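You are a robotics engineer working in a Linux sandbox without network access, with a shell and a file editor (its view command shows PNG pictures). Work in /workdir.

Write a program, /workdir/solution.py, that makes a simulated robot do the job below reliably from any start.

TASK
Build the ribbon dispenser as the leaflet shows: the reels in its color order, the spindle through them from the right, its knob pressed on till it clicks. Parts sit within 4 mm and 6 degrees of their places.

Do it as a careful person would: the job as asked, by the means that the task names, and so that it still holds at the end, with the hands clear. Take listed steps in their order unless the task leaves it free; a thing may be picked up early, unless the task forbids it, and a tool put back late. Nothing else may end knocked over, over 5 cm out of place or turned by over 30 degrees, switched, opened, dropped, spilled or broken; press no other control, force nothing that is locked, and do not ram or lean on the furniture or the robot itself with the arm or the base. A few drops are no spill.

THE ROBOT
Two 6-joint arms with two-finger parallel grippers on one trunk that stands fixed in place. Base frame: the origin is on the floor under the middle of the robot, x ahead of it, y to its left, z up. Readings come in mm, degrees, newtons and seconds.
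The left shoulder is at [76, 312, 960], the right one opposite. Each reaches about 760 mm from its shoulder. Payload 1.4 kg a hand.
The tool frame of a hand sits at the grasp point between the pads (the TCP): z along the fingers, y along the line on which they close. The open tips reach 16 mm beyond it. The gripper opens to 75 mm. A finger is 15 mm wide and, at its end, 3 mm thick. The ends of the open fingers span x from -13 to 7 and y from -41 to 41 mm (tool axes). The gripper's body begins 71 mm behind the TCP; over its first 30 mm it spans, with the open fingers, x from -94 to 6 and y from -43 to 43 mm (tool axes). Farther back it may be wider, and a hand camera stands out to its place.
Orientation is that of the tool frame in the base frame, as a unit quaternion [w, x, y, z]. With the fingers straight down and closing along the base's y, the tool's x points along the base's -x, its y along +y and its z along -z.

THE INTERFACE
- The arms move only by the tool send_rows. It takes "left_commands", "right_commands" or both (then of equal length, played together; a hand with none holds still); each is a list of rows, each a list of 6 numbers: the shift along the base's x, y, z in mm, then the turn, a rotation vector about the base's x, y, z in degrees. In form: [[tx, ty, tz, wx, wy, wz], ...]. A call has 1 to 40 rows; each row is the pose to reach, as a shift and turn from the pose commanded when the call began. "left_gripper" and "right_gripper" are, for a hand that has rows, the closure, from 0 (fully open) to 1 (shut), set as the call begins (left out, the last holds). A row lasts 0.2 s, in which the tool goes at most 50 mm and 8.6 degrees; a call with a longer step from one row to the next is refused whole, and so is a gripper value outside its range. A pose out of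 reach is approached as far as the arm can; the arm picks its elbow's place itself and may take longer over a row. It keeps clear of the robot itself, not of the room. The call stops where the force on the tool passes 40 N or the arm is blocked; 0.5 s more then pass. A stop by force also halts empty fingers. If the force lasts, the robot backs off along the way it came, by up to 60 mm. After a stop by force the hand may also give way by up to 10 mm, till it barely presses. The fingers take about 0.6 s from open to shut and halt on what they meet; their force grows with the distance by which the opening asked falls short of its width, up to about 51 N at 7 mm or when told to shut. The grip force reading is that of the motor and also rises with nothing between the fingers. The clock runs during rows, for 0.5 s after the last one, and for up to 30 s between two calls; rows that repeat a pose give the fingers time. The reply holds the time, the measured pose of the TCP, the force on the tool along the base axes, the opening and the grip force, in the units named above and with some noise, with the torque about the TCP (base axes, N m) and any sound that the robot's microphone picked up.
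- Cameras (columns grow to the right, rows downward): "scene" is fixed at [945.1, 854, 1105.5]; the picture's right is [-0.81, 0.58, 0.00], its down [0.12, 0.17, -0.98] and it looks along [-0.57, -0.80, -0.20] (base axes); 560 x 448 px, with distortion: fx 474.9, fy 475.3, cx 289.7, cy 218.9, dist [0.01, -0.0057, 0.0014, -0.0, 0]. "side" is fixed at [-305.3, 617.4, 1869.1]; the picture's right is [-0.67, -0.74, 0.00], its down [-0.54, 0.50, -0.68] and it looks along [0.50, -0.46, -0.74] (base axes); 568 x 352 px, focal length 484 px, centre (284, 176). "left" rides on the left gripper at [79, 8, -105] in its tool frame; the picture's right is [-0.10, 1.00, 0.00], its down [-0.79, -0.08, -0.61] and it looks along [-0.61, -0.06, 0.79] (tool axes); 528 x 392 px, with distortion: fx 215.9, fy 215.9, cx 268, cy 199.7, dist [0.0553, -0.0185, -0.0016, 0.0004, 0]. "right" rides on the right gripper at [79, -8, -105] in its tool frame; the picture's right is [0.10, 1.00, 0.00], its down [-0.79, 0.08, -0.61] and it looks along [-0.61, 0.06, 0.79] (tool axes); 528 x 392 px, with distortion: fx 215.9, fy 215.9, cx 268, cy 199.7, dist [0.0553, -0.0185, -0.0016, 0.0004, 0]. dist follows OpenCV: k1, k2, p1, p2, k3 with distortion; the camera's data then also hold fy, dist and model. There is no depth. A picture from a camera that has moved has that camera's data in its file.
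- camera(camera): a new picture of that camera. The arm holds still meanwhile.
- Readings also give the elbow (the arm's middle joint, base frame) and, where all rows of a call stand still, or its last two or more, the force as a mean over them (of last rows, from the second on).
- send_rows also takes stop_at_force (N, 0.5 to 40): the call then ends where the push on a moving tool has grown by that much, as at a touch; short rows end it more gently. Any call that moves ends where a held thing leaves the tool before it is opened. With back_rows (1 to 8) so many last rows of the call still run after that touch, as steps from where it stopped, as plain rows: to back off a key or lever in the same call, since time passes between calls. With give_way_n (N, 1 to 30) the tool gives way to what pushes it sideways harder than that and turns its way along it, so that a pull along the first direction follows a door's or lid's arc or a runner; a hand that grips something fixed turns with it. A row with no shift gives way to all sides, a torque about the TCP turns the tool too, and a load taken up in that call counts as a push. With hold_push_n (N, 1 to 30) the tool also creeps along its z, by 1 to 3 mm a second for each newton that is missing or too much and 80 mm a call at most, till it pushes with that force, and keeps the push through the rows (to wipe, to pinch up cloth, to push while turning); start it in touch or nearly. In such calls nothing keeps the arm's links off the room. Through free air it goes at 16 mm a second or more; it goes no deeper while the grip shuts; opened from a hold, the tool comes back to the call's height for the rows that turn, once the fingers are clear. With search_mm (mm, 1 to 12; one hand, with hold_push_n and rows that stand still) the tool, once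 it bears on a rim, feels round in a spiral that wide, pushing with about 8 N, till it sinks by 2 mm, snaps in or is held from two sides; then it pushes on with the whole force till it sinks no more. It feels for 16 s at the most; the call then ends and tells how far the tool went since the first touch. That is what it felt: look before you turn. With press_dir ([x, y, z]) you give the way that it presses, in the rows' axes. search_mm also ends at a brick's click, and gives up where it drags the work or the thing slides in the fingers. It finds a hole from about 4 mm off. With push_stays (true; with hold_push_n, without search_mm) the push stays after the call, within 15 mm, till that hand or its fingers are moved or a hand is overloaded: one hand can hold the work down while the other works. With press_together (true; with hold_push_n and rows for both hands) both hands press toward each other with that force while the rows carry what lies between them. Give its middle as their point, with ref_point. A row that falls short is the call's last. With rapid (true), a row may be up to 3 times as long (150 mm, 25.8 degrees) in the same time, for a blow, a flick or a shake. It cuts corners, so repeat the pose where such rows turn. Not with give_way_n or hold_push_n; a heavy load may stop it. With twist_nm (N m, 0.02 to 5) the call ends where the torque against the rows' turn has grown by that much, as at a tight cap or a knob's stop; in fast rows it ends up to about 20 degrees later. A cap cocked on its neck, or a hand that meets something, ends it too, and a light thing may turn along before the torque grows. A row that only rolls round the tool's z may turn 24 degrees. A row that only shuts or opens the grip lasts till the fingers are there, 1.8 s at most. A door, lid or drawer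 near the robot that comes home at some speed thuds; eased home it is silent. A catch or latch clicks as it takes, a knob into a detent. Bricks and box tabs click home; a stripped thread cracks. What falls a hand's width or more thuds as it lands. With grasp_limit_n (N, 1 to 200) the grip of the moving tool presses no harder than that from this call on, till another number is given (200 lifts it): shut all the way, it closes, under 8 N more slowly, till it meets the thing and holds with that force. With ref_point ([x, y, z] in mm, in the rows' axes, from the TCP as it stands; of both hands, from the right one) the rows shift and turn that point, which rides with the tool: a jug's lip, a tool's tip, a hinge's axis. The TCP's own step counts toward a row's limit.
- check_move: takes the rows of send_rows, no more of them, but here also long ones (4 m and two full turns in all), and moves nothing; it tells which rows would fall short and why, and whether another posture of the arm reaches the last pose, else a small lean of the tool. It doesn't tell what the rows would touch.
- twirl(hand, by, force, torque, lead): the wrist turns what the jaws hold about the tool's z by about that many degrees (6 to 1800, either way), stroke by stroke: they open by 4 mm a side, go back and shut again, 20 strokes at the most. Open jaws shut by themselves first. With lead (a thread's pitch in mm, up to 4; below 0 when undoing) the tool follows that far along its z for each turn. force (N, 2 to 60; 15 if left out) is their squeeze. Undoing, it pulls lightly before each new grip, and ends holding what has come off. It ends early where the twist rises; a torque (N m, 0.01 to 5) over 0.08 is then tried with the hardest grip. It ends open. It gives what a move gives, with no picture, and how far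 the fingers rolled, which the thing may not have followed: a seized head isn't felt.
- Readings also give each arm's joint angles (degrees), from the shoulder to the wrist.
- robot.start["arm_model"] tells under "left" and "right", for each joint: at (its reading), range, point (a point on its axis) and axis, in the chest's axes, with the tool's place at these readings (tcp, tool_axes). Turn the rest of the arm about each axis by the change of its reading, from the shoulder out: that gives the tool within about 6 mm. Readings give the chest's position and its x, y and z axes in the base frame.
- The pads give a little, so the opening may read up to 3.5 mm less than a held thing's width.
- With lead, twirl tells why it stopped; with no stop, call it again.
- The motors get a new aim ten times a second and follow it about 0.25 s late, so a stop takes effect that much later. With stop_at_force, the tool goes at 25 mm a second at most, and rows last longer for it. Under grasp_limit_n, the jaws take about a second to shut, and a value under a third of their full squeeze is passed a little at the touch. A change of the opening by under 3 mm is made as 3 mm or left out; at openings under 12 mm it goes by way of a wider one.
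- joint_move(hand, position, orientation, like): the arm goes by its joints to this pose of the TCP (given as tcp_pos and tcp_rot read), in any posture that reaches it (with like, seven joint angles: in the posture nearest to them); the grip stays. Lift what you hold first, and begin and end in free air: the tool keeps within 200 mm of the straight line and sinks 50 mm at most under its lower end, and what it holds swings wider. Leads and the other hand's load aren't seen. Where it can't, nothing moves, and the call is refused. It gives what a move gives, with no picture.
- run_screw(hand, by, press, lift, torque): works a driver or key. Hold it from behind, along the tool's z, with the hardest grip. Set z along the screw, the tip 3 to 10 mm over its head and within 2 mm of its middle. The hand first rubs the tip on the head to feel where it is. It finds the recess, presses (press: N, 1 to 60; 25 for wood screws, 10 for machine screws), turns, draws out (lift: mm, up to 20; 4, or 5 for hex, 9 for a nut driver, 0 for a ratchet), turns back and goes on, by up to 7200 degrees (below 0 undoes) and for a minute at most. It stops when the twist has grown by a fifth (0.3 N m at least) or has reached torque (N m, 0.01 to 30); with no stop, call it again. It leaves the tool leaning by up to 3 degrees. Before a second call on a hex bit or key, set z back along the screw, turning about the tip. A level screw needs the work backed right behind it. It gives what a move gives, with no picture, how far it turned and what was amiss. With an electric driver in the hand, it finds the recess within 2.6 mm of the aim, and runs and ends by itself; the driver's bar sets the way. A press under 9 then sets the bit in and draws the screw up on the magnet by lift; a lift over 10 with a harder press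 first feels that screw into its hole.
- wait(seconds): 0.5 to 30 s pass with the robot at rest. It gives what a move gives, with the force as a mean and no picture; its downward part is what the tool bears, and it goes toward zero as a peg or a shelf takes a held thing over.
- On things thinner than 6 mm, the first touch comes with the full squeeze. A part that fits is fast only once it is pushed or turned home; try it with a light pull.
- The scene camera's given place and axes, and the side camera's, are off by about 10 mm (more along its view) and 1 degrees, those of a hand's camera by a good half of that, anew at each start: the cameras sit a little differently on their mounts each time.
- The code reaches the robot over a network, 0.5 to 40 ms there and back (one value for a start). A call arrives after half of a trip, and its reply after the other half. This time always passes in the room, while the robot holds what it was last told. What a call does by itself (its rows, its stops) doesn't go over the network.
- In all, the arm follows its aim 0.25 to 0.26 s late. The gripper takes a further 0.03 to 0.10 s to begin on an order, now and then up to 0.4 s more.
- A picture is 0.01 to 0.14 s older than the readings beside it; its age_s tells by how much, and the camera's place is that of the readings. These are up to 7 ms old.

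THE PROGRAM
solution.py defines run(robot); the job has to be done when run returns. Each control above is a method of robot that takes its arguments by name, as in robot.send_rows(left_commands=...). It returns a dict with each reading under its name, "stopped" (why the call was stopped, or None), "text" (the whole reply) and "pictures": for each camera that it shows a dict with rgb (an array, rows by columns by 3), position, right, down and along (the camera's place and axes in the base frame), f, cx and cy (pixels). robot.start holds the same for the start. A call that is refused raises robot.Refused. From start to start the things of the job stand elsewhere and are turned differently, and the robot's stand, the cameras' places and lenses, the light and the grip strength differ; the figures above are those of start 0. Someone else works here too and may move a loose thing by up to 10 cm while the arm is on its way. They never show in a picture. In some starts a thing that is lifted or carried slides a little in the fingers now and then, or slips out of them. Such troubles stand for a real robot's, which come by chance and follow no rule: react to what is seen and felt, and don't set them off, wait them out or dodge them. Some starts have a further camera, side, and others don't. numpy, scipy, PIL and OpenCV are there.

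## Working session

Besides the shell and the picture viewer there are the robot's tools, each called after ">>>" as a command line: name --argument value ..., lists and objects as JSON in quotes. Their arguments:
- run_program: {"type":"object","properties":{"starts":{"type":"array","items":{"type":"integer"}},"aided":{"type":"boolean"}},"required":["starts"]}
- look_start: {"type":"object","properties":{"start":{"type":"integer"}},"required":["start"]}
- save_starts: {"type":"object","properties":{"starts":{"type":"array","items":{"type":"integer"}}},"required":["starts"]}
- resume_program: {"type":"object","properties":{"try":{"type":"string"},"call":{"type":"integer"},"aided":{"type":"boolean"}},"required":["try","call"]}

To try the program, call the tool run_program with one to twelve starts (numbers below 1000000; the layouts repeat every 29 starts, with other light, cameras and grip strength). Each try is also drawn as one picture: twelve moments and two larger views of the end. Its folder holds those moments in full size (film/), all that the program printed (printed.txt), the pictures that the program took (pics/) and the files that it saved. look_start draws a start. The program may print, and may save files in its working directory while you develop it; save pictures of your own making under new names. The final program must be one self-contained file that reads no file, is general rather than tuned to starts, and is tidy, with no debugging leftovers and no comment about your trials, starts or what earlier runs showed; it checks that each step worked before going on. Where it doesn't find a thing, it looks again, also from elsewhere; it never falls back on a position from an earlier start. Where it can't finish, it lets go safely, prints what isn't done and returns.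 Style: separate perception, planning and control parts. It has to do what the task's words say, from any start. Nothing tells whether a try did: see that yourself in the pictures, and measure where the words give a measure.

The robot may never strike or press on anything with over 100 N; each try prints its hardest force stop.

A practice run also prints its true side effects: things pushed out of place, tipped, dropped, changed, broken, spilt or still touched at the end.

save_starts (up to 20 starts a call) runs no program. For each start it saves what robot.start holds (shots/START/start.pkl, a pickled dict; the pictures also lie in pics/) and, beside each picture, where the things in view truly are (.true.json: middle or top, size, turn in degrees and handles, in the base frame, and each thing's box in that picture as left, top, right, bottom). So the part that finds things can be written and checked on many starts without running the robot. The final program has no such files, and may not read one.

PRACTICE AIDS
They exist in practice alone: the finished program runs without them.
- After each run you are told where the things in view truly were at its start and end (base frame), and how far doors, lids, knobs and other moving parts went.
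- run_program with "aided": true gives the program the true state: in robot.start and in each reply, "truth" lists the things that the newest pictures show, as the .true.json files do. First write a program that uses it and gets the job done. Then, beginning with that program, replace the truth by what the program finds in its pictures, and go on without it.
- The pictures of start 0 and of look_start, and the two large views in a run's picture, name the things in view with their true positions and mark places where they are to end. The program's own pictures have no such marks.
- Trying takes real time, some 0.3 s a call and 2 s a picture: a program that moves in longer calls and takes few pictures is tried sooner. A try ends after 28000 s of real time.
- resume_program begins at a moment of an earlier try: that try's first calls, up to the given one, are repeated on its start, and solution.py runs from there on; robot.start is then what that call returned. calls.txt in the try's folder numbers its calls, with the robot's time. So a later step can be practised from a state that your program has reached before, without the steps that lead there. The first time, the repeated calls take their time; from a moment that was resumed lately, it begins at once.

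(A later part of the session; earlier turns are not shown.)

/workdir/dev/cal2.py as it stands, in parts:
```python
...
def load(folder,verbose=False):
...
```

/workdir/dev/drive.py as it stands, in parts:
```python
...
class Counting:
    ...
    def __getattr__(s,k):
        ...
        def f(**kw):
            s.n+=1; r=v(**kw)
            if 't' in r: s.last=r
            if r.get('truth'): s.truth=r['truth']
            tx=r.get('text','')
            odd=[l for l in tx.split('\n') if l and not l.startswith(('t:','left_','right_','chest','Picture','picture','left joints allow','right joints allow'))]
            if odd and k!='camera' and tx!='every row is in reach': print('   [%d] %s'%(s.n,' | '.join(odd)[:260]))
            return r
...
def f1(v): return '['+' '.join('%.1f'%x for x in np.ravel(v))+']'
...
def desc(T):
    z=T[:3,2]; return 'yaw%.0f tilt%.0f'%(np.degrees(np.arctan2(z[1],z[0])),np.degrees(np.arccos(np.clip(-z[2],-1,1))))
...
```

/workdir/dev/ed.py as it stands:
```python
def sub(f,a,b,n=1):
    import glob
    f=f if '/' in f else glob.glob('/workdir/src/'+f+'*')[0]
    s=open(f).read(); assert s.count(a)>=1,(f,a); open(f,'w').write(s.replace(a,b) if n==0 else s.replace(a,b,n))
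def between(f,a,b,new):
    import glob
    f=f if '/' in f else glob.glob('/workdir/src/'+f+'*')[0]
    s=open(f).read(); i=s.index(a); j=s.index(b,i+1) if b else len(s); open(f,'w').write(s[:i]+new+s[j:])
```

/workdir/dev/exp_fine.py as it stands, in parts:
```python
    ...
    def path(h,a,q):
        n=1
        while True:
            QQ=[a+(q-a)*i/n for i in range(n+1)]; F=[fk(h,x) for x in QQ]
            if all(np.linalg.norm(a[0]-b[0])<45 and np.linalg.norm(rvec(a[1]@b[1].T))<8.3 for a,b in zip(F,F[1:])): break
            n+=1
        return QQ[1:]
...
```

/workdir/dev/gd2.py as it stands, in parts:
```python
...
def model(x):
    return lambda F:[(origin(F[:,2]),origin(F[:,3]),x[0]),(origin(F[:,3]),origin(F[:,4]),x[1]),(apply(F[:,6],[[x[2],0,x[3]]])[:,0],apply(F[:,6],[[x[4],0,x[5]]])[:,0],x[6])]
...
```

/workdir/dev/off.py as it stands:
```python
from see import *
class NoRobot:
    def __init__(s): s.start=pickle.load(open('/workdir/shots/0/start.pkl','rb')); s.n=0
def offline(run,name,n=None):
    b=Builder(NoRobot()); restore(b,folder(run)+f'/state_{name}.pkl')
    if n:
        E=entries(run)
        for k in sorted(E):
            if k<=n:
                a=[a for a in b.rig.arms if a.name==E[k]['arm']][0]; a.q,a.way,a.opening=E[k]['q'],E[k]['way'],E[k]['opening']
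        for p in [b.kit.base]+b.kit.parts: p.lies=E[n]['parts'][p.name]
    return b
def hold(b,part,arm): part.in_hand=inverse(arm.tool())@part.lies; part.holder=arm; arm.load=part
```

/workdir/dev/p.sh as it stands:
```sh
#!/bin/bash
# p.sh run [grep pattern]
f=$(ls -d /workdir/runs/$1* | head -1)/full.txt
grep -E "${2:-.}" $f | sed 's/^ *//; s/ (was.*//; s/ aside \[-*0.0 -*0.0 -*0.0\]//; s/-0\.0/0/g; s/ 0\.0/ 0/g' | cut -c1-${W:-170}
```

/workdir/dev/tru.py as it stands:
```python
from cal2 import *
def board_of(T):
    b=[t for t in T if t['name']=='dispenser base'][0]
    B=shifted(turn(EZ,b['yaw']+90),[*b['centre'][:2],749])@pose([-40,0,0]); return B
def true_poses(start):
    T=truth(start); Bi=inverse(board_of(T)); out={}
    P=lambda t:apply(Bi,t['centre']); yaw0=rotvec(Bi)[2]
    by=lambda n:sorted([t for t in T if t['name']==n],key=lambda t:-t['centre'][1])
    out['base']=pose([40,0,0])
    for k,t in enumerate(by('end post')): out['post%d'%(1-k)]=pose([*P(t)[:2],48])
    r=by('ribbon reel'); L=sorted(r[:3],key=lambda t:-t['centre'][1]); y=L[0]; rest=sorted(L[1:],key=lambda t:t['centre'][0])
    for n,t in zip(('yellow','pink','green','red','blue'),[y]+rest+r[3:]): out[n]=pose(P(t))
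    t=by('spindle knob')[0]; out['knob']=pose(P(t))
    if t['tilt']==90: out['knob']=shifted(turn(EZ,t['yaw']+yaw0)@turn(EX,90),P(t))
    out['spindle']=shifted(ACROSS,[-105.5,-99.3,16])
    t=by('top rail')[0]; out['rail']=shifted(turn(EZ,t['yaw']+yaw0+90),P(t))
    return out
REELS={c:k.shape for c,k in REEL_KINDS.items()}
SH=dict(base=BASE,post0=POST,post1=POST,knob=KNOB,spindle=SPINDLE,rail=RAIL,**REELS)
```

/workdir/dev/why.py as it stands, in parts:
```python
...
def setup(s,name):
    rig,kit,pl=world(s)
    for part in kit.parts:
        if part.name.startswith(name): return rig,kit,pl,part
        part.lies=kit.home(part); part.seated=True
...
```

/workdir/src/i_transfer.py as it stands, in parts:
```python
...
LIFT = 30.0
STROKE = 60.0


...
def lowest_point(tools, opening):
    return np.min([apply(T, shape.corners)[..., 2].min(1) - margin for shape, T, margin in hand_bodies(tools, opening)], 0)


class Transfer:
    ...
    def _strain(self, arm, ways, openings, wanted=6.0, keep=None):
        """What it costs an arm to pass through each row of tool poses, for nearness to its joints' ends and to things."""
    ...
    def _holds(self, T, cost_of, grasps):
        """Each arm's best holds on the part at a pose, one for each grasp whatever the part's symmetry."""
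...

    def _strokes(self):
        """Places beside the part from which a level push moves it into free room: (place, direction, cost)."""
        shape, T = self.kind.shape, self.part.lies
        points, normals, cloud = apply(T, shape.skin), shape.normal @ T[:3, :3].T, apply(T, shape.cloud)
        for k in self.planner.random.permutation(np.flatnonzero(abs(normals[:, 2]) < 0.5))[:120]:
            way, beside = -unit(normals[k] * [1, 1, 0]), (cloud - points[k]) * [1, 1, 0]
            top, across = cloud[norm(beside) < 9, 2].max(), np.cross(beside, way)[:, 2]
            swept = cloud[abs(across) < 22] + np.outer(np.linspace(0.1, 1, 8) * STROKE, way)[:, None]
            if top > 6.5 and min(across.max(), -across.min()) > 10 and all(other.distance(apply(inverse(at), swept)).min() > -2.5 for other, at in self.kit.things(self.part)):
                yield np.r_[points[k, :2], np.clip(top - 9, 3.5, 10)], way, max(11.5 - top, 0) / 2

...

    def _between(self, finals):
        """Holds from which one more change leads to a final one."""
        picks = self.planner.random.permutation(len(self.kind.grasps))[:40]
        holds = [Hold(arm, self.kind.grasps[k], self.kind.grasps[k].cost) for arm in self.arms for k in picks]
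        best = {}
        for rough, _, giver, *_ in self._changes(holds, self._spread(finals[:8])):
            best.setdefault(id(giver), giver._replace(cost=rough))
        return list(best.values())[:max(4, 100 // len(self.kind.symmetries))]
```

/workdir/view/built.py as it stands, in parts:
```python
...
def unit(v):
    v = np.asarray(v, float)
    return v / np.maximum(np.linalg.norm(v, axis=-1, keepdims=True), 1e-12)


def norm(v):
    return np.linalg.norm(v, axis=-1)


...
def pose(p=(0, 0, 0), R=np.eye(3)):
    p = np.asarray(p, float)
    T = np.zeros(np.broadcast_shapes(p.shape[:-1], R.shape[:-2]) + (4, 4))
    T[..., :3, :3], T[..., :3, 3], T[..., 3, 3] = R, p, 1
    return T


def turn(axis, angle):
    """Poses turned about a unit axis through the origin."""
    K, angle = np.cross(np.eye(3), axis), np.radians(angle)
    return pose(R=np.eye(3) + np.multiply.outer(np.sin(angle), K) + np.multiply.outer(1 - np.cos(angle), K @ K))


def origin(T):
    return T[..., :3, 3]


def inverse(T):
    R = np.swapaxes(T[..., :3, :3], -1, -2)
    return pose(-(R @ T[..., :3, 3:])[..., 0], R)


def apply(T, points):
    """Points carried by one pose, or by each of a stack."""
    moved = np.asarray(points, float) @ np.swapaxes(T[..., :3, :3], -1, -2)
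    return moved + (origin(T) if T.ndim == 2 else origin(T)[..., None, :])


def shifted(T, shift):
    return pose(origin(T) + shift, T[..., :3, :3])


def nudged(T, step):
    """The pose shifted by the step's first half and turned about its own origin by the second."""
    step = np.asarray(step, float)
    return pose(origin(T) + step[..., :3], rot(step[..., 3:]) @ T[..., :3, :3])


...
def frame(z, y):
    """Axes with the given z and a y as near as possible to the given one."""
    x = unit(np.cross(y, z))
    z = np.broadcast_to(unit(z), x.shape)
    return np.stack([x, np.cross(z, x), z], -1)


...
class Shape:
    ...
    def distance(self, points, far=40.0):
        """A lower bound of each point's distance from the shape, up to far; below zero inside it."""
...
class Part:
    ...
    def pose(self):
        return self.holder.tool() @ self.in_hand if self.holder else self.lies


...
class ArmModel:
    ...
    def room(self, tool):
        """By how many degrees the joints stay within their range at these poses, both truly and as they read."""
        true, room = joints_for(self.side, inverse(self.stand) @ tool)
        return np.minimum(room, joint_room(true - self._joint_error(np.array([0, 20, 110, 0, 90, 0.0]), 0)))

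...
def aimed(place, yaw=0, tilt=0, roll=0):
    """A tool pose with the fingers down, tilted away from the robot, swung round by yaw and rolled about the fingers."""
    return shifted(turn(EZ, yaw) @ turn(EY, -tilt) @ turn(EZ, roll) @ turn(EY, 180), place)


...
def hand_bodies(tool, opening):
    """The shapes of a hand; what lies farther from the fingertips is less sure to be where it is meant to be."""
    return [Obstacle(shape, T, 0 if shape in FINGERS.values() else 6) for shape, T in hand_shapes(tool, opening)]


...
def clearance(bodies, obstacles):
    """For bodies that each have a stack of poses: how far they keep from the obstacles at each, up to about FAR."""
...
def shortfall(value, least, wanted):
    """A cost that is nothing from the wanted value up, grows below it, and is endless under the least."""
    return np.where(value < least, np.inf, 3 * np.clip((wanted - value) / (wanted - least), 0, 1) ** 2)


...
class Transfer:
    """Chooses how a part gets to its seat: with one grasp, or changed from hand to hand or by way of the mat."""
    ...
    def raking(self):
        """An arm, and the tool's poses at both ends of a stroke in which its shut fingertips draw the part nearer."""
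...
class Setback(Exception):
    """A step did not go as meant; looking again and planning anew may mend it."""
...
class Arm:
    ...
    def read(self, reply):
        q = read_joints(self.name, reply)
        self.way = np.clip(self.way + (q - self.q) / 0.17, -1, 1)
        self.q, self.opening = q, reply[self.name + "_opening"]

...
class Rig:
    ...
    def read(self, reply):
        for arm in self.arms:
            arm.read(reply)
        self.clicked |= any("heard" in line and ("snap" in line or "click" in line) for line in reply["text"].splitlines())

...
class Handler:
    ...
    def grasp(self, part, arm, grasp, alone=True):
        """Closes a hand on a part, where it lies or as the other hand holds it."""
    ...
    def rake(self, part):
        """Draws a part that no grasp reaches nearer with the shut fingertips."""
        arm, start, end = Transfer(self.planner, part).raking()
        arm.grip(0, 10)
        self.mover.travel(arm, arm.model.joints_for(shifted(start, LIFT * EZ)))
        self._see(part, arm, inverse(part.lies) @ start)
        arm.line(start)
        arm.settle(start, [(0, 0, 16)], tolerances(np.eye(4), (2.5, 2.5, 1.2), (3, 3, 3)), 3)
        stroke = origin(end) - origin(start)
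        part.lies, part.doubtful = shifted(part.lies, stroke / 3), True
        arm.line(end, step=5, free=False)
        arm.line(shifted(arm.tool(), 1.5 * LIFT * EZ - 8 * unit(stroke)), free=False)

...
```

View /workdir/view/a.png

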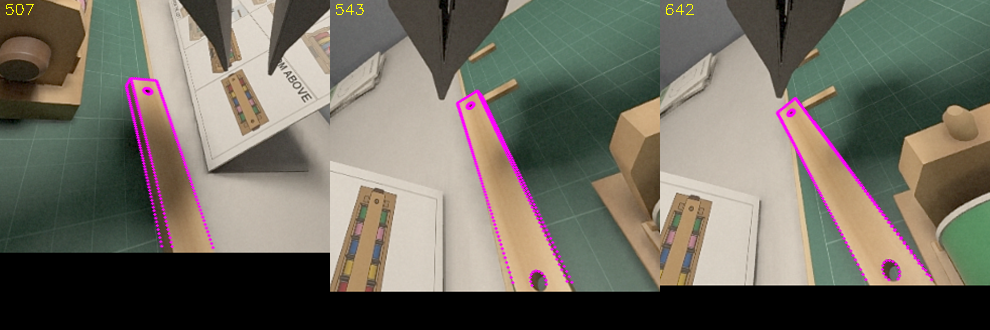

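```bash
cd /workdir && sed -i "s/'left joints allow','right joints allow'))\]/'left joints allow','right joints allow')) and 'stops so far' not in l]/" dev/drive.py && cat dev/why.py | head -30; cat > /tmp/t.py <<'E'
from off import *
b=offline('034_start8','8'); part=b.kit.rail; tr=Transfer(b.planner,part); arm=b.rig.arms[1]
print(part.lies.round(2), arm.model.stand.round(1))
shape,T=part.shape,part.lies
points, normals = apply(T, shape.skin), shape.normal @ T[:3, :3].T
print(len(points),len(shape.cloud))
seen=set()
for k in np.flatnonzero((abs(normals[:, 2]) < 0.5)):
    key=tuple(shape.skin[k,:2].round())
    if key in seen: continue
    seen.add(key)
    if len(seen)%2: continue
    way=-unit(normals[k]*[1,1,0]); place=np.r_[points[k,:2],3.5]
    tr._strokes=lambda:[(place,way,0)]
    try: a,s,e=tr.raking(); print(place.round(),way.round(1),a.name,desc(s))
    except Setback: print(place.round(),way.round(1),'-')
E
cd dev && time python3 /tmp/t.py 2>&1 || PYTHONPATH=/workdir/dev python3 /tmp/t.py
```

```text
from plan import *
def setup(s,name):
    rig,kit,pl=world(s)
    for part in kit.parts:
        if part.name.startswith(name): return rig,kit,pl,part
        part.lies=kit.home(part); part.seated=True
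def report(tr,tag,ways_of,T,opening,grasps):
    gs=[g._replace(tool=a@g.tool) for g in grasps for a in tr.kind.symmetries]; tools=T@np.array([g.tool for g in gs]); ways=ways_of(tools)
    for arm in tr.arms:
        room=arm.model.room(ways).min(1); ok=np.flatnonzero(room>0)
        if not len(ok): print('  ',tag,arm.name,'room max %.1f'%room.max()); continue
        cl=np.min([clearance(arm_bodies(arm,arm.model.joints_for(ways[ok,k]),np.array([opening(gs[i]) for i in ok])),tr.obstacles[arm]) for k in range(ways.shape[1])],0)
        best=np.argsort(-np.minimum(room[ok]/2,cl))[:3]
        print('  ',tag,arm.name,len(ok),' ; '.join('%s w%d r%.0f c%.1f'%(desc(tools[ok[i]]),gs[ok[i]].width,room[ok[i]],cl[i]) for i in best))
if __name__=='__main__':
  for s in map(int,sys.argv[2:]):
    rig,kit,pl,part=setup(s,sys.argv[1]); tr=Transfer(pl,part)
    print(s,'board',-origin(rig.arms[0].model.stand)[:2].round(),'yaw %.0f'%-rotvec(rig.arms[0].model.stand)[2],'part',origin(part.lies).round(),rotvec(part.lies).round())
    report(tr,'take',lambda t:np.stack([t,backed(t,STAND_OFF),shifted(t,tr.way_out())],1),part.lies,open_width,part.kind.grasps)
    report(tr,'seat',tr.seat_way,kit.home(part),lambda g:g.width+4,[g for g in part.kind.grasps if g.final])
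Traceback (most recent call last):
  File "/tmp/t.py", line 1, in <module>
    from off import *
ModuleNotFoundError: No module named 'off'
real	0m0.042s
user	0m0.036s
sys	0m0.004s
Traceback (most recent call last):
  File "/tmp/t.py", line 1, in <module>
    from off import *
  File "/workdir/dev/off.py", line 1, in <module>
    from see import *
  File "/workdir/dev/see.py", line 2, in <module>
    from drive import *
  File "/workdir/dev/drive.py", line 2, in <module>
    import lib
  File "/workdir/dev/lib.py", line 3, in <module>
    for _f in sorted(glob.glob('/workdir/src/*.py')): exec(compile(open(_f).read(),_f,'exec'))
                                                      ~~~~^^^^^^^^^^^^^^^^^^^^^^^^^^^^^^^^^^^^
  File "/workdir/src/a_geometry.py", line 6, in <module>
    import cv2
ModuleNotFoundError: No module named 'cv2'
```

```bash
cd /workdir && cp /tmp/t.py dev/t.py && time python3 dev/t.py
```

```text
[[   0.99   -0.12    0.    151.42]
 [   0.12    0.99   -0.   -151.97]
 [  -0.      0.      1.      6.  ]
 [   0.      0.      0.      1.  ]] [[   1.     0.    -0.  -538.4]
 [  -0.     1.     0.    95.2]
 [   0.    -0.     1.  -754.1]
 [   0.     0.     0.     1. ]]
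487 372
[ 171. -250.    4.] [-0.1  1.   0. ] right yaw16 tilt52
[ 172. -250.    4.] [-0.1  1.   0. ] right yaw16 tilt52
[ 151. -253.    4.] [-0.1  1.   0. ] right yaw16 tilt32
[ 152. -253.    4.] [-0.1  1.   0. ] right yaw16 tilt32
[ 156. -252.    4.] [-0.1  1.   0. ] right yaw16 tilt46
[ 164. -128.    4.] [-1.  -0.1  0. ] -
[ 172. -194.    4.] [-1.  -0.1  0. ] right yaw21 tilt52
[ 175. -219.    4.] [-1.  -0.1  0. ] right yaw19 tilt46
[ 161. -105.    4.] [-1.  -0.1  0. ] -
[ 178. -244.    4.] [-1.  -0.1  0. ] right yaw-3 tilt52
[ 177. -242.    4.] [-1.  -0.1  0. ] right yaw17 tilt46
[ 168. -167.    4.] [-1.  -0.1  0. ] right yaw23 tilt46
[ 178. -247.    4.] [-1.  -0.1  0. ] right yaw16 tilt52
[ 166. -151.    4.] [-1.  -0.1  0. ] right yaw25 tilt46
[ 177. -239.    4.] [-1.  -0.1  0. ] right yaw17 tilt46
[ 169. -169.    4.] [-1.  -0.1  0. ] right yaw23 tilt46
[ 175. -220.    4.] [-1.  -0.1  0. ] right yaw19 tilt46
[ 176. -234.    4.] [-1.  -0.1  0. ] -
[159. -86.   4.] [-1.  -0.1  0. ] -
[ 168. -161.    4.] [-1.  -0.1  0. ] -
[ 164. -132.    4.] [-1.  -0.1  0. ] -
[160. -98.   4.] [-1.  -0.1  0. ] -
[ 167. -160.    4.] [-1.  -0.1  0. ] -
[157. -77.   4.] [-1.  -0.1  0. ] -
[156. -63.   4.] [-1.  -0.1  0. ] -
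[ 169. -176.    4.] [-1.  -0.1  0. ] right yaw22 tilt46
[ 163. -123.    4.] [-1.  -0.1  0. ] -
[ 164. -129.    4.] [-1.  -0.1  0. ] -
[160. -95.   4.] [-1.  -0.1  0. ] -
[ 161. -106.    4.] [-1.  -0.1  0. ] -
[160. -95.   4.] [-1.  -0.1  0. ] -
[ 167. -159.    4.] [-1.  -0.1  0. ] right yaw4 tilt46
[158. -78.   4.] [-1.  -0.1  0. ] -
[155. -60.   4.] [-1.  -0.1  0. ] -
[156. -65.   4.] [-1.  -0.1  0. ] -
[126. -70.   4.] [ 1.   0.1 -0. ] -
[126. -68.   4.] [ 1.   0.1 -0. ] -
[ 135. -142.    4.] [ 1.   0.1 -0. ] -
[ 133. -125.    4.] [ 1.   0.1 -0. ] -
[ 132. -117.    4.] [ 1.   0.1 -0. ] -
[ 145. -220.    4.] [ 1.   0.1 -0. ] -
[128. -83.   4.] [ 1.   0.1 -0. ] -
[125. -58.   4.] [ 1.   0.1 -0. ] -
[ 138. -165.    4.] [ 1.   0.1 -0. ] -
[128. -86.   4.] [ 1.   0.1 -0. ] -
[129. -89.   4.] [ 1.   0.1 -0. ] -
[126. -63.   4.] [ 1.   0.1 -0. ] -
[ 130. -100.    4.] [ 1.   0.1 -0. ] -
[ 142. -201.    4.] [ 1.   0.1 -0. ] -
[ 141. -192.    4.] [ 1.   0.1 -0. ] -
[127. -76.   4.] [ 1.   0.1 -0. ] -
[ 138. -166.    4.] [ 1.   0.1 -0. ] -
[ 146. -235.    4.] [ 1.   0.1 -0. ] -
[ 147. -239.    4.] [ 1.   0.1 -0. ] -
[ 142. -195.    4.] [ 1.   0.1 -0. ] -
[ 143. -203.    4.] [ 1.   0.1 -0. ] -
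[ 140. -185.    4.] [ 1.   0.1 -0. ] -
[ 143. -206.    4.] [ 1.   0.1 -0. ] -
[ 135. -141.    4.] [ 1.   0.1 -0. ] -
[ 137. -154.    4.] [ 1.   0.1 -0. ] -
[ 136. -146.    4.] [ 1.   0.1 -0. ] -
[ 147. -242.    4.] [ 1.   0.1 -0. ] -
[ 140. -180.    4.] [ 1.   0.1 -0. ] -
[ 140. -182.    4.] [ 1.   0.1 -0. ] -
[130. -54.   4.] [ 0.1 -1.  -0. ] -
[138. -53.   4.] [ 0.1 -1.  -0. ] -
[135. -53.   4.] [ 0.1 -1.  -0. ] -
[140. -53.   4.] [ 0.1 -1.  -0. ] -
real	0m11.376s
user	0m11.420s
sys	0m0.094s
```

```bash
cd /workdir && cat dev/ed.py && python3 - <<'E'
import sys; sys.path.insert(0,'dev')
from ed import *
s=open('src/i_transfer.py').read()
a=s.index('    def _strokes(self):'); b=s.index('    def _between(self, finals):')
s=s[:a]+s[b:]
s=s.replace('STROKE = 60.0\n','')
s=s.rstrip('\n')+'''


# A level push on a part: the part's poses before and after, where it is touched, and the push's direction and length.
Stroke = namedtuple("Stroke", "before after place way length cost")


class Raking(Transfer):
    """Chooses how the shut fingertips push a part that no grasp reaches."""

    STEP, STEPS = 10.0, 7

    def _slid(self, T, point, way):
        """The poses through which the part slides and turns when this point of it is pushed."""
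        gyration, poses = (norm((apply(T, self.kind.shape.cloud) - origin(T))[:, :2]) ** 2).mean(), [T]
        for _ in range(self.STEPS):
            lever = np.cross(apply(poses[-1], point) - origin(poses[-1]), way)[2]
            slide = self.STEP / (1 + lever ** 2 / gyration)
            poses.append(nudged(poses[-1], np.r_[slide * way, 0, 0, np.degrees(slide * lever / gyration)]))
        return np.array(poses)

    def _strokes(self, T):
        """Pushes on the sides of the part at a pose, each as far as the part goes without meeting anything."""
        shape, strokes = self.kind.shape, {}
        points, normals, cloud = apply(T, shape.skin), shape.normal @ T[:3, :3].T, apply(T, shape.cloud)
        things = [Obstacle(*thing, 0) for thing in self.kit.things(self.part) + [(LEAFLET, np.eye(4))]]
        for k in self.planner.random.permutation(np.flatnonzero(abs(normals[:, 2]) < 0.5)):
            way, beside, patch = -unit(normals[k] * [1, 1, 0]), (cloud - points[k]) * [1, 1, 0], tuple(np.r_[shape.skin[k] / 25, shape.normal[k]].round())
            top, across = cloud[norm(beside) < 9, 2].max(), np.cross(beside, way)[:, 2]
            if patch not in strokes and top > 6.5 and min(across.max(), -across.min()) > 10:
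                poses = self._slid(T, shape.skin[k], way)
                gaps = clearance([Obstacle(shape, shifted(poses, 4 * EZ), 0)], things)
                steps = np.sum(np.minimum.accumulate(gaps[1:]) > min(gaps[0] - 0.5, 2))
                place, cost = np.r_[points[k, :2], np.clip(top - 9, 3.5, 10)], max(11.5 - top, 0) / 2 + self.planner.random.uniform(2, 3)
                strokes[patch] = Stroke(T, poses[steps], place, way, steps * self.STEP, cost)
        return [stroke for stroke in strokes.values() if stroke.length > self.STEP]

    def _remoteness(self, T, tools):
        """A cost for how near the joints' ends, or how far beyond them, the best of some grasps lies."""
        return max(14 - max(arm.model.room(T @ tools).max() for arm in self.arms), 0) / 2

    def _pusher(self, stroke):
        """The best way to make a stroke: its cost, the arm, and the tool's poses at both ends."""
        best = (np.inf, None)
        yaw, tilt, roll, gap = np.array(list(itertools.product((-24, -12, 0, 12, 24), (0, 20, 32, 40, 46, 52), range(-90, 91, 30), (9, 16, 24)))).T
        for arm in self.arms:
            outward = stroke.place - apply(arm.model.stand, [60, 300 * arm.side, 960])
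            tools = aimed(0 * EZ, yaw + np.degrees(np.arctan2(outward[1], outward[0])), tilt, roll)
            tips = apply(tools, box([-4, 6], [-3, 3], [16]))
            tools = shifted(tools, stroke.place - np.outer(gap, stroke.way) - np.c_[tips.mean(1)[:, :2], tips[..., 2].min(1)])
            ways, shut = np.stack([tools, shifted(tools, np.outer(gap + stroke.length, stroke.way)), shifted(tools, LIFT * EZ)], 1), 0 * gap
            costs = tilt / 40 + gap / 20 + self._strain(arm, ways, shut, 3)
            rows = np.isfinite(costs)
            costs[rows] += shortfall(clearance(hand_bodies(tools[rows], shut[rows]), [Obstacle(self.kind.shape, stroke.before, 0)]), 1.5, 4)
            best = min(best, (costs.min(), arm, *ways[np.argmin(costs), :2]), key=lambda option: option[0])
        return best

    def plan(self):
        """The first of one or two strokes that bring the part best within reach, with its arm and the tool's poses at both ends."""
        T, tools = self.part.lies, np.array([grasp.tool for grasp in self.grasps])
        tools = tools[lowest_point(T @ tools, 40) > apply(T, self.kind.shape.corners)[:, 2].min()]
        chains = [[first] + second for first in self._strokes(T) for second in [[]] + [[stroke] for stroke in self._strokes(first.after)]]
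        hopes = [self._remoteness(strokes[-1].after, tools) + sum(stroke.cost for stroke in strokes) for strokes in chains]
        best, pushers, weighed = (np.inf,), {}, 0
        for k in np.argsort(hopes):
            cost = hopes[k]
            for stroke in chains[k]:
                if cost < best[0] and weighed < 30:
                    if id(stroke) not in pushers:
                        pushers[id(stroke)] = self._pusher(stroke)
                    cost += pushers[id(stroke)][0] / 2
            if cost < best[0] and weighed < 30:
                cost += min([hold.cost for hold in self._holds(stroke.after, self._take_cost, self.kind.grasps)] + [8])
                best, weighed = min(best, (cost, chains[k][0]), key=lambda option: option[0]), weighed + 1
        if not np.isfinite(best[0]):
            raise Setback(f"the {self.part.name} can't be reached")
        return best[1], *pushers[id(best[1])][1:]
'''
open('src/i_transfer.py','w').write(s)
sub('p_','arm, start, end = Transfer(self.planner, part).raking()','stroke, arm, start, end = Raking(self.planner, part).plan()')
sub('p_','''        stroke = origin(end) - origin(start)
        part.lies, part.doubtful = shifted(part.lies, stroke / 3), True
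''','''        part.lies, part.doubtful = stroke.after, True
''')
sub('p_','8 * unit(stroke)','8 * stroke.way')
E
cat > dev/rk.py <<'E'
from why import *
from off import offline
for s in sys.argv[1:]:
    if '_' in s: b=offline(s,'8'); kit,pl,part=b.kit,b.planner,b.kit.rail
    else: rig,kit,pl,part=setup(int(s),'top')
    t0=time.time()
    yaw=lambda T:np.degrees(np.arctan2(T[1,1],T[0,1]))%180
    print(s,origin(part.lies).round(),'%.0f'%yaw(part.lies))
    for it in range(4):
        tr=Transfer(pl,part)
        try:
            hold,ch,cost=tr.plan(); print('   plan',hold.arm.name,desc(part.lies@hold.grasp.tool),bool(ch),'%.1f'%cost); break
        except OutOfReach: pass
        try: st,arm,a,b=Raking(pl,part).plan()
        except Setback as e: print(s,e); break
        print('  ',arm.name,'at',apply(inverse(part.lies),st.place).round(),'dir',st.way.round(1),st.length,desc(a),'->',origin(st.after).round(),'%.0f'%yaw(st.after),'%.0fs'%(time.time()-t0))
        T=st.after; part.lies=pose([*origin(T)[:2],max(6,T[2,3])],frame(EZ,T[:3,1]))
E
(python3 dev/rk.py 034_start8 8 0 6 > /tmp/a.txt 2>&1 & python3 dev/rk.py 9 17 18 26 > /tmp/b.txt 2>&1; wait; cat /tmp/a.txt /tmp/b.txt)
```

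```text
def sub(f,a,b,n=1):
    import glob
    f=f if '/' in f else glob.glob('/workdir/src/'+f+'*')[0]
    s=open(f).read(); assert s.count(a)>=1,(f,a); open(f,'w').write(s.replace(a,b) if n==0 else s.replace(a,b,n))
def between(f,a,b,new):
    import glob
    f=f if '/' in f else glob.glob('/workdir/src/'+f+'*')[0]
    s=open(f).read(); i=s.index(a); j=s.index(b,i+1) if b else len(s); open(f,'w').write(s[:i]+new+s[j:])
034_start8 [ 151. -152.    6.] 97
   right at [  -1. -100.   -2.] dir [-0.1  1.   0. ] 70.0 y8 t40 -> [143. -83.   6.] 94 2s
   right at [ 15. -72.  -2.] dir [-1.  -0.1 -0. ] 70.0 y28 t52 -> [113. -85.   6.] 62 6s
   plan right y62 t40 True 5.9
8 [ 153. -151.    6.] 97
   right at [  -1. -100.   -2.] dir [-0.1  1.  -0. ] 70.0 y20 t46 -> [144. -82.   6.] 94 1s
   right at [ 15. -75.  -2.] dir [-1.  -0.1 -0. ] 70.0 y29 t52 -> [116. -84.   6.] 62 4s
   plan right y62 t30 True 6.9
0 [ 171. -337.    4.] 82
   right at [13. 86. -3.] dir [ 1.  -0.1 -0. ] 70.0 y-26 t40 -> [ 195. -340.    4.] 113 2s
   right at [-15. -89.  -2.] dir [-0.9 -0.4 -0. ] 60.0 y2 t32 -> [ 177. -348.    6.] 139 5s
   plan right y-41 t40 False 3.6
6 [ 178. -345.    3.] 105
   right at [15. 55.  0.] dir [ 1.   0.3 -0. ] 70.0 y-10 t46 -> [ 215. -335.    3.] 137 6s
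   plan right y-43 t30 False 3.1
9 [ 176. -342.    4.] 73
   right at [14. 14.  2.] dir [-1.   0.3  0. ] 70.0 y-3 t40 -> [ 113. -323.    4.] 88 4s
   right at [15. 15. -2.] dir [-1.  0. -0.] 70.0 y-38 t32 -> [  47. -321.    6.] 104 10s
   plan right y-76 t20 False 1.7
17 [ 122. -328.   14.] 100
   right at [15. 15. -4.] dir [-1.  -0.2 -0. ] 70.0 y-34 t32 -> [  57. -339.   14.] 115 3s
   plan right y-65 t40 False 0.5
18 [ 158. -263.    6.] 89
   right at [15. 86. -2.] dir [ 1. -0. -0.] 60.0 y-13 t46 -> [ 179. -263.    6.] 115 2s
   right at [-15. -89.  -2.] dir [-0.9 -0.4 -0. ] 20.0 y3 t32 -> [ 173. -266.    6.] 124 4s
   right at [-15.  89.  -2.] dir [-0.8 -0.6 -0. ] 70.0 y14 t46 -> [ 153. -279.    6.] 94 5s
   right at [15. 79. -2.] dir [ 1.   0.1 -0. ] 50.0 y-38 t40 -> [ 172. -278.    6.] 116 8s
26 [ 137. -268.   13.] 98
   right at [  -2. -100.   -6.] dir [ 0.1 -1.  -0. ] 70.0 y2 t32 -> [ 146. -337.   13.] 97 4s
   right at [-15. -29.  -3.] dir [-1.  -0.1 -0. ] 70.0 y-24 t32 -> [  90. -344.   13.] 122 7s
   plan right y-58 t30 False 1.1
```

```bash
cd /workdir && python3 - <<'E'
import sys; sys.path.insert(0,'dev')
from drive import *
for r in('034_start18','034_start6','034_start9'):
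  L=pickle.load(open(f'runs/{r}/log.pkl','rb')); n=pickle.load(open(f'runs/{r}/state_8.pkl','rb'))['n']; print(r,origin(pickle.load(open(f'runs/{r}/state_8.pkl','rb'))['arms'][0]['model'].stand).round())
  last=None
  for e in L:
    T=e['parts']['top rail']
    if e['n']>n and T[2,3]<20 and (e['opening']<5 and e['tool'][2,3]<70 or last is None or norm(origin(T)-last)>3): print('  ',e['n'],f1(apply(e['tool'],[0,0,16])),desc(e['tool']),f1(origin(T)),'%.0f'%(np.degrees(np.arctan2(T[1,1],T[0,1]))%180)); last=origin(T)
E
sed -n 1,75p src/c_shapes.py
```

```text
034_start18 [-509.   91. -750.]
   454 [121.2 -270.4 91.4] yaw16 tilt24 [157.8 -262.9 6.0] 89
   462 [188.9 -209.2 33.0] yaw-0 tilt32 [158.0 -263.1 5.6] 89
   468 [143.5 -261.6 126.1] yaw11 tilt35 [149.3 -263.3 6.0] 95
   476 [174.3 -172.9 37.8] yaw23 tilt32 [149.2 -263.9 6.0] 95
   482 [106.7 -271.4 114.3] yaw-14 tilt27 [153.3 -262.1 6.0] 103
   489 [162.8 -168.4 34.6] yaw23 tilt32 [153.5 -262.5 6.0] 103
   495 [108.2 -265.8 114.3] yaw0 tilt27 [165.9 -254.1 4.5] 126
   502 [143.7 -165.4 42.6] yaw23 tilt33 [166.4 -253.8 4.2] 126
   509 [110.4 -286.1 93.1] yaw31 tilt24 [175.9 -240.8 4.5] 152
034_start6 [-432.  130. -752.]
   490 [149.5 -359.7 95.9] yaw-1 tilt25 [179.2 -345.0 2.7] 105
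   498 [181.1 -253.1 36.3] yaw-28 tilt20 [179.2 -345.1 2.6] 105
   507 [136.1 -357.5 116.1] yaw-33 tilt27 [180.9 -334.1 3.6] 150
034_start9 [-487.  139. -755.]
   472 [160.8 -358.3 113.5] yaw-14 tilt40 [176.2 -342.4 2.8] 73
   481 [187.7 -438.4 36.3] yaw-4 tilt46 [176.2 -342.2 2.6] 73
   499 [156.7 -433.5 39.2] yaw-5 tilt46 [176.1 -344.2 3.5] 57
   506 [122.5 -307.4 98.7] yaw-46 tilt24 [178.7 -357.5 3.8] 8
# ======================================================================================
# Shapes: things are unions of convex pieces. They serve for seeing and for keeping clear.
# ======================================================================================

COLOURS = ("mat", "grey", "dull", "wood", "brown", "red", "yellow", "blue", "pink", "green")


def box(x, y, z):
    return np.array([(a, b, c) for a in x for b in y for c in z], float)


def circle(radius, z, count=32):
    a = np.arange(count) * 2 * np.pi / count
    return np.c_[radius * np.cos(a), radius * np.sin(a), np.full(count, float(z))]


def lathe(*rings, count=32):
    """The corners of a piece that is round about z, from pairs of radius and z."""
    return np.vstack([circle(radius, z, count) for radius, z in rings])


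def rectangle(x, y, z):
    return box(x, y, [z])[[0, 1, 3, 2]]


def along(start, end, step):
    count = max(1, int(round(norm(end - start) / step)))
    return start + np.outer((np.arange(count) + 0.5) / count, end - start)


class Shape:
    """pieces: (corners, colour) of convex solids. marks: (closed line, outward normal) of holes and rings on their faces.

    paint gives the colours of points of the skin where a piece has more than one.
    """

    EDGE_STEP = 2.5

    def __init__(self, pieces, marks=(), skin_step=6.0, paint=None):
        self.planes, self.bounds, lines, skin = [], [], [], []
        for corners, colour in pieces:
            hull = ConvexHull(corners)
            self.planes.append(np.unique(np.round(hull.equations, 4), axis=0))
            self.bounds.append(np.array([corners.min(0), corners.max(0)]))
            lines += [line + (-1 if paint else COLOURS.index(colour),) for line in self._edges(hull)]
            skin += [(point, normal, colour) for point, normal in self._skin(hull, skin_step)]
        for line, normal in marks:
            lines += [(a, b, normal, normal, False, -1) for a, b in zip(line, np.roll(line, -1, 0))]
        self.pieces, self.marks, self.skin_step = [corners for corners, _ in pieces], marks, skin_step
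        self.corners = np.vstack(self.pieces)
        self.low, self.high = self.corners.min(0), self.corners.max(0)
        self.middle = (self.low + self.high) / 2
        self.radius = norm(self.corners - self.middle).max()
        samples = [(p, unit(b - a), min(norm(b - a), self.EDGE_STEP), *rest) for a, b, *rest in lines for p in along(a, b, self.EDGE_STEP)]
        self.edge, self.tangent, self.length, self.left, self.right, self.smooth, self.edge_colour = map(np.array, zip(*samples))
        points, normals, colours = map(np.array, zip(*skin))
        outer = self.distance(points + 0.3 * normals) > 0
        self.skin, self.normal, self.colour = points[outer], normals[outer], colours[outer]
        self.colour = np.array([COLOURS.index(colour) for colour in (paint(self.skin) if paint else self.colour)])
        self.sketch = self.skin[::1 + len(self.skin) // 20]
        cloud = np.vstack([self.corners, self.edge[~self.smooth], self.skin])
        self.cloud = cloud[np.unique(np.round(cloud / skin_step), axis=0, return_index=True)[1]]

    @staticmethod
    def _edges(hull):
        normals = hull.equations[:, :3]
        for face, neighbours in enumerate(hull.neighbors):
            for k, other in enumerate(neighbours):
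                bend = angle_between(normals[face], normals[other])
                if other > face and bend > 0.5:
                    yield *hull.points[np.delete(hull.simplices[face], k)], normals[face], normals[other], bend < 31

    @staticmethod
    def _skin(hull, step):
        random = np.random.default_rng(0)
```

```bash
cd /workdir && python3 - <<'E'
import sys; sys.path.insert(0,'dev')
from ed import *
between('i_','    def _slid(self','    def _remoteness','''    def _slid(self, T, point, way):
        """The poses through which the part slides and turns when this point of it is pushed; it pivots about a fixture that it meets."""
        cloud, poses = self.kind.shape.cloud, [T]
        gyration = (norm((apply(T, cloud) - origin(T))[:, :2]) ** 2).mean()
        for _ in range(self.STEPS):
            lever = np.cross(apply(T, point) - origin(T), way)[2]
            slide = self.STEP / (1 + lever ** 2 / gyration)
            free = nudged(T, np.r_[slide * way, 0, 0, np.degrees(slide * lever / gyration)])
            before, after = (np.min([shape.distance(apply(at, cloud) + 4 * EZ, FAR) for shape in FIXTURES], 0) for at in (T, free))
            pivot = apply(T, cloud[np.argmin(after)])
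            lever = np.cross(apply(T, point) - pivot, way)[2]
            if after.min() > min(before.min() - 0.5, 0):
                T = free
            elif abs(lever) > 45:
                T = pose(pivot) @ turn(EZ, np.degrees(self.STEP / lever)) @ pose(-pivot) @ T
            else:
                break
            poses.append(T)
        return np.array(poses)

    def _strokes(self, T):
        """Pushes on the sides of the part at a pose, each as far as the part goes without jamming or meeting anything loose."""
        shape, strokes = self.kind.shape, {}
        points, normals, cloud = apply(T, shape.skin), shape.normal @ T[:3, :3].T, apply(T, shape.cloud)
        things = [Obstacle(other, at, 0 if other in FIXTURES else 6) for other, at in self.kit.things(self.part) + [(LEAFLET, np.eye(4))]]
        for k in self.planner.random.permutation(np.flatnonzero(abs(normals[:, 2]) < 0.5)):
            way, beside, patch = -unit(normals[k] * [1, 1, 0]), (cloud - points[k]) * [1, 1, 0], tuple(np.r_[shape.skin[k] / 25, shape.normal[k]].round())
            top, across = cloud[norm(beside) < 9, 2].max(), np.cross(beside, way)[:, 2]
            if patch not in strokes and top > 6.5 and min(across.max(), -across.min()) > 10:
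                poses = self._slid(T, shape.skin[k], way)
                gaps = clearance([Obstacle(shape, shifted(poses, 4 * EZ), 0)], things)
                steps = np.sum(np.minimum.accumulate(gaps[1:]) > min(gaps[0] - 0.5, -2))
                cost = max(11.5 - top, 0) / 2 + way @ unit(points[k]) + self.planner.random.uniform(2.5, 3.5)
                strokes[patch] = Stroke(T, poses[steps], np.r_[points[k, :2], np.clip(top - 9, 3.5, 10)], way, steps * self.STEP, cost)
        return [stroke for stroke in strokes.values() if stroke.length > self.STEP]

''')
sub('i_','way @ unit(points[k])','way[0] * np.sign(points[k, 0])')
E
(python3 dev/rk.py 034_start8 8 0 6 > /tmp/a.txt 2>&1 & python3 dev/rk.py 9 17 18 26 > /tmp/b.txt 2>&1; wait; cat /tmp/a.txt /tmp/b.txt)
```

```text
034_start8 [ 151. -152.    6.] 97
   right at [  -1. -100.   -2.] dir [-0.1  1.   0. ] 70.0 y8 t40 -> [143. -83.   6.] 94 3s
   right at [ 15. -90.  -2.] dir [-1.  -0.1 -0. ] 70.0 y27 t46 -> [120. -84.   6.] 64 8s
   plan right y64 t30 True 6.5
8 [ 153. -151.    6.] 97
   right at [  -1. -100.   -2.] dir [-0.1  1.  -0. ] 70.0 y20 t46 -> [144. -82.   6.] 94 2s
   right at [ 15. -70.  -2.] dir [-1.  -0.1 -0. ] 70.0 y29 t52 -> [114. -84.   6.] 62 7s
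   plan right y62 t40 True 6.4
0 [ 171. -337.    4.] 82
   right at [   0. -100.    3.] dir [-0.1 -1.   0. ] 70.0 y-21 t32 -> [ 161. -406.    4.] 81 5s
   right at [-15.  18.  -2.] dir [-1.   0.2 -0. ] 70.0 y-2 t32 -> [ 106. -394.    6.] 46 10s
   plan right y46 t30 False 1.9
6 [ 178. -345.    3.] 105
   right at [-16. -85.  -0.] dir [-1.  -0.3  0. ] 70.0 y-33 t20 -> [ 169. -334.    3.] 149 3s
   plan right y-31 t40 False 0.5
9 [ 176. -342.    4.] 73
   right at [14. 39.  3.] dir [-1.   0.3  0. ] 70.0 y-1 t40 -> [ 114. -330.    4.] 86 4s
   right at [15. 15. -2.] dir [-1.   0.1 -0. ] 70.0 y-39 t32 -> [  49. -325.    6.] 101 10s
   plan right y-79 t30 False 1.6
17 [ 122. -328.   14.] 100
   right at [15. 15. -4.] dir [-1.  -0.2 -0. ] 70.0 y-34 t32 -> [  57. -339.   14.] 115 4s
   plan right y-65 t40 False 0.5
18 [ 158. -263.    6.] 89
   right at [-15. -89.  -2.] dir [-1.  0. -0.] 50.0 y27 t40 -> [ 161. -252.    6.] 124 4s
   right at [-15.  89.  -2.] dir [-0.8 -0.6 -0. ] 70.0 y-21 t46 -> [ 148. -265.    6.] 90 7s
   right at [-15. -86.  -2.] dir [-1. -0. -0.] 30.0 y27 t32 -> [ 160. -254.    6.] 119 12s
   right at [ -1. 100.  -2.] dir [-0.5  0.9 -0. ] 60.0 y1 t46 -> [ 131. -202.    6.] 121 18s
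26 [ 137. -268.   13.] 98
   right at [-14.  11.  -1.] dir [-1.  -0.1  0. ] 60.0 y-21 t32 -> [  79. -305.   13.] 149 4s
   plan right y-31 t40 False 3.1
```

```bash
cd /workdir && python3 - <<'E'
import sys; sys.path.insert(0,'dev')
from ed import *
sub('i_','''[Obstacle(other, at, 0 if other in FIXTURES else 6) for other, at in self.kit.things(self.part) + [(LEAFLET, np.eye(4))]]''','''[Obstacle(other, at, 0) for other, at in self.kit.things(self.part) + [(LEAFLET, np.eye(4))] if other not in FIXTURES]''')
sub('i_','''clearance([Obstacle(shape, shifted(poses, 4 * EZ), 0)], things)''','''clearance([Obstacle(shape, poses, 0)], things)''')
sub('i_','''min(gaps[0] - 0.5, -2))''','''min(gaps[0] - 0.5, 5))''')
E
(python3 dev/rk.py 034_start18 18 18 18 0 > /tmp/a.txt 2>&1 & python3 dev/rk.py 8 9 6 26 > /tmp/b.txt 2>&1; wait; cat /tmp/a.txt /tmp/b.txt)
```

```text
034_start18 [ 157. -263.    6.] 89
   right at [15. 15. -2.] dir [-1.  0.  0.] 70.0 y-4 t40 -> [  94. -261.    6.] 113 2s
   plan right y-67 t20 False 2.1
18 [ 158. -263.    6.] 89
   right at [-15.  29.  -2.] dir [-1.  0. -0.] 70.0 y4 t32 -> [  84. -262.    6.] 96 5s
   plan right y-84 t30 False 5.4
18 [ 158. -263.    6.] 89
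   right at [-15.  29.  -2.] dir [-1.  0. -0.] 70.0 y4 t32 -> [  84. -262.    6.] 96 5s
   plan right y-84 t30 False 5.4
18 [ 158. -263.    6.] 89
   right at [-15.  29.  -2.] dir [-1.  0. -0.] 70.0 y4 t32 -> [  84. -262.    6.] 96 5s
   plan right y-84 t30 False 5.4
0 [ 171. -337.    4.] 82
   right at [   0. -100.    3.] dir [-0.1 -1.   0. ] 70.0 y-21 t32 -> [ 161. -406.    4.] 81 5s
   right at [-15.  18.  -2.] dir [-1.   0.2 -0. ] 70.0 y-2 t32 -> [ 106. -394.    6.] 46 10s
   plan right y46 t30 False 1.9
8 [ 153. -151.    6.] 97
   right at [  -1. -100.   -2.] dir [-0.1  1.  -0. ] 70.0 y20 t46 -> [144. -82.   6.] 94 2s
   right at [ 15. -90.  -2.] dir [-1.  -0.1 -0. ] 70.0 y27 t52 -> [122. -83.   6.] 64 7s
   plan right y64 t30 True 6.6
9 [ 176. -342.    4.] 73
   right at [ 15. -44.   0.] dir [-1.   0.3  0. ] 30.0 y-44 t46 -> [ 157. -336.    4.] 60 3s
   right at [ 15. -75.  -2.] dir [-0.9  0.5 -0. ] 60.0 y-35 t32 -> [ 155. -362.    6.] 1 6s
   plan right y1 t40 False 3.3
6 [ 178. -345.    3.] 105
   right at [-16. -85.  -0.] dir [-1.  -0.3  0. ] 70.0 y-33 t20 -> [ 169. -334.    3.] 149 3s
   plan right y-31 t40 False 0.5
26 [ 137. -268.   13.] 98
   right at [-14.  11.  -1.] dir [-1.  -0.1  0. ] 60.0 y-21 t32 -> [  79. -305.   13.] 149 4s
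   plan right y-31 t40 False 3.1
```

```bash
cd /workdir && python3 - <<'E'
import sys; sys.path.insert(0,'dev')
from ed import *
between('i_','    def _slid(self','    def _strokes','''    def _slid(self, T, point, way):
        """The poses through which the part slides and turns when this point of it is pushed; it pivots about a fixture that it meets."""
        cloud, poses = self.kind.shape.cloud, [T]
        gyration = (norm((apply(T, cloud) - origin(T))[:, :2]) ** 2).mean()

        def gaps(at):
            return np.min([shape.distance(apply(at, cloud) + 4 * EZ, FAR) for shape in FIXTURES], 0)

        least = min(gaps(T).min() - 0.5, 0)
        for _ in range(self.STEPS):
            lever = np.cross(apply(T, point) - origin(T), way)[2]
            slide = self.STEP / (1 + lever ** 2 / gyration)
            free = nudged(T, np.r_[slide * way, 0, 0, np.degrees(slide * lever / gyration)])
            met = apply(T, cloud)[gaps(free) < least]
            levers = np.cross(apply(T, point) - met, way)[:, 2]
            if not len(met):
                T = free
            elif (levers > 45).all() or (levers < -45).all():
                k = np.argmin(abs(levers))
                T = pose(met[k]) @ turn(EZ, np.degrees(self.STEP / levers[k])) @ pose(-met[k]) @ T
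            else:
                break
            poses.append(T)
        return np.array(poses)

''')
E
(python3 dev/rk.py 034_start18 18 17 0 > /tmp/a.txt 2>&1 & python3 dev/rk.py 8 9 6 26 > /tmp/b.txt 2>&1; wait; cat /tmp/a.txt /tmp/b.txt); dev/p.sh 034_start23 | awk '/saved 7/{f=1} f' | head -12; sed -n '420,440p' runs/034_start23/calls.txt | cut -c1-150
```

```text
034_start18 [ 157. -263.    6.] 89
   right at [15. 86. -2.] dir [-1.  0.  0.] 40.0 y3 t40 -> [ 159. -255.    6.] 117 2s
   right at [ 15. -28.  -2.] dir [-0.9 -0.4 -0. ] 30.0 y-30 t40 -> [ 147. -265.    6.] 87 5s
   right at [ 15. -44.  -2.] dir [-1.   0.1 -0. ] 70.0 y-9 t32 -> [ 102. -263.    6.] 57 11s
   plan right y57 t30 False 1.6
18 [ 158. -263.    6.] 89
   right at [-15. -89.  -2.] dir [-1.  0. -0.] 50.0 y27 t40 -> [ 161. -252.    6.] 124 2s
   right at [-15.  77.  -2.] dir [-0.8 -0.6 -0. ] 60.0 y-20 t46 -> [ 149. -265.    6.] 92 3s
   right at [-15. -89.  -2.] dir [-1. -0. -0.] 30.0 y27 t32 -> [ 160. -254.    6.] 119 7s
   right at [ -4. 100.  -2.] dir [-0.5  0.9 -0. ] 30.0 y-11 t46 -> [ 146. -228.    6.] 121 10s
17 [ 122. -328.   14.] 100
   right at [15. 15. -4.] dir [-1.  -0.2 -0. ] 70.0 y-34 t32 -> [  57. -339.   14.] 115 4s
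   plan right y-65 t40 False 0.5
0 [ 171. -337.    4.] 82
   right at [   0. -100.    3.] dir [-0.1 -1.   0. ] 70.0 y-21 t32 -> [ 161. -406.    4.] 81 4s
   right at [-15.  18.  -2.] dir [-1.   0.2 -0. ] 70.0 y-2 t32 -> [ 106. -394.    6.] 46 9s
   plan right y46 t30 False 1.9
8 [ 153. -151.    6.] 97
   right at [  -1. -100.   -2.] dir [-0.1  1.  -0. ] 70.0 y20 t46 -> [144. -82.   6.] 94 2s
   right at [ 15. -90.  -2.] dir [-1.  -0.1 -0. ] 70.0 y27 t52 -> [122. -83.   6.] 64 6s
   plan right y64 t30 True 6.6
9 [ 176. -342.    4.] 73
   right at [ 15. -44.   0.] dir [-1.   0.3  0. ] 30.0 y-44 t46 -> [ 157. -336.    4.] 60 2s
   right at [ 15. -75.  -2.] dir [-0.9  0.5 -0. ] 60.0 y-35 t32 -> [ 155. -365.    6.] 179 4s
   plan right y-1 t40 False 3.2
6 [ 178. -345.    3.] 105
   right at [-16. -85.  -0.] dir [-1.  -0.3  0. ] 70.0 y-33 t20 -> [ 169. -334.    3.] 149 3s
   plan right y-31 t40 False 0.5
26 [ 137. -268.   13.] 98
   right at [-14.  11.  -1.] dir [-1.  -0.1  0. ] 60.0 y-21 t32 -> [  79. -305.   13.] 149 3s
   plan right y-31 t40 False 3.1
== saved 7 call 419 t 759 real 591
[428] knob moved [1.6 0.7 2.0 -24.2 86.7 -5.4]
[432] knob moved [0.3 -2.1 0 0 0 -2.4]
[434] heard: thud, thud, thud
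[442] knob NOT SURE
[446] knob NOT SURE
[450] knob NOT SURE
[453] knob NOT SURE
[456] knob NOT SURE
[459] knob NOT SURE
[463] knob NOT SURE
[466] knob NOT SURE
420 759.6 s check_move
421 766.9 s send_rows
422 767.2 s check_move
423 774.3 s send_rows
424 774.3 s camera
425 774.9 s check_move
426 783.4 s send_rows
427 787.1 s send_rows
428 787.1 s camera
429 799.3 s send_rows
430 799.4 s check_move
431 802.5 s send_rows
432 802.5 s camera
433 805.0 s send_rows
434 809.4 s send_rows
435 812.1 s send_rows
436 812.3 s check_move
437 814.8 s send_rows
438 814.8 s camera
439 815.8 s check_move
440 824.3 s send_rows
```

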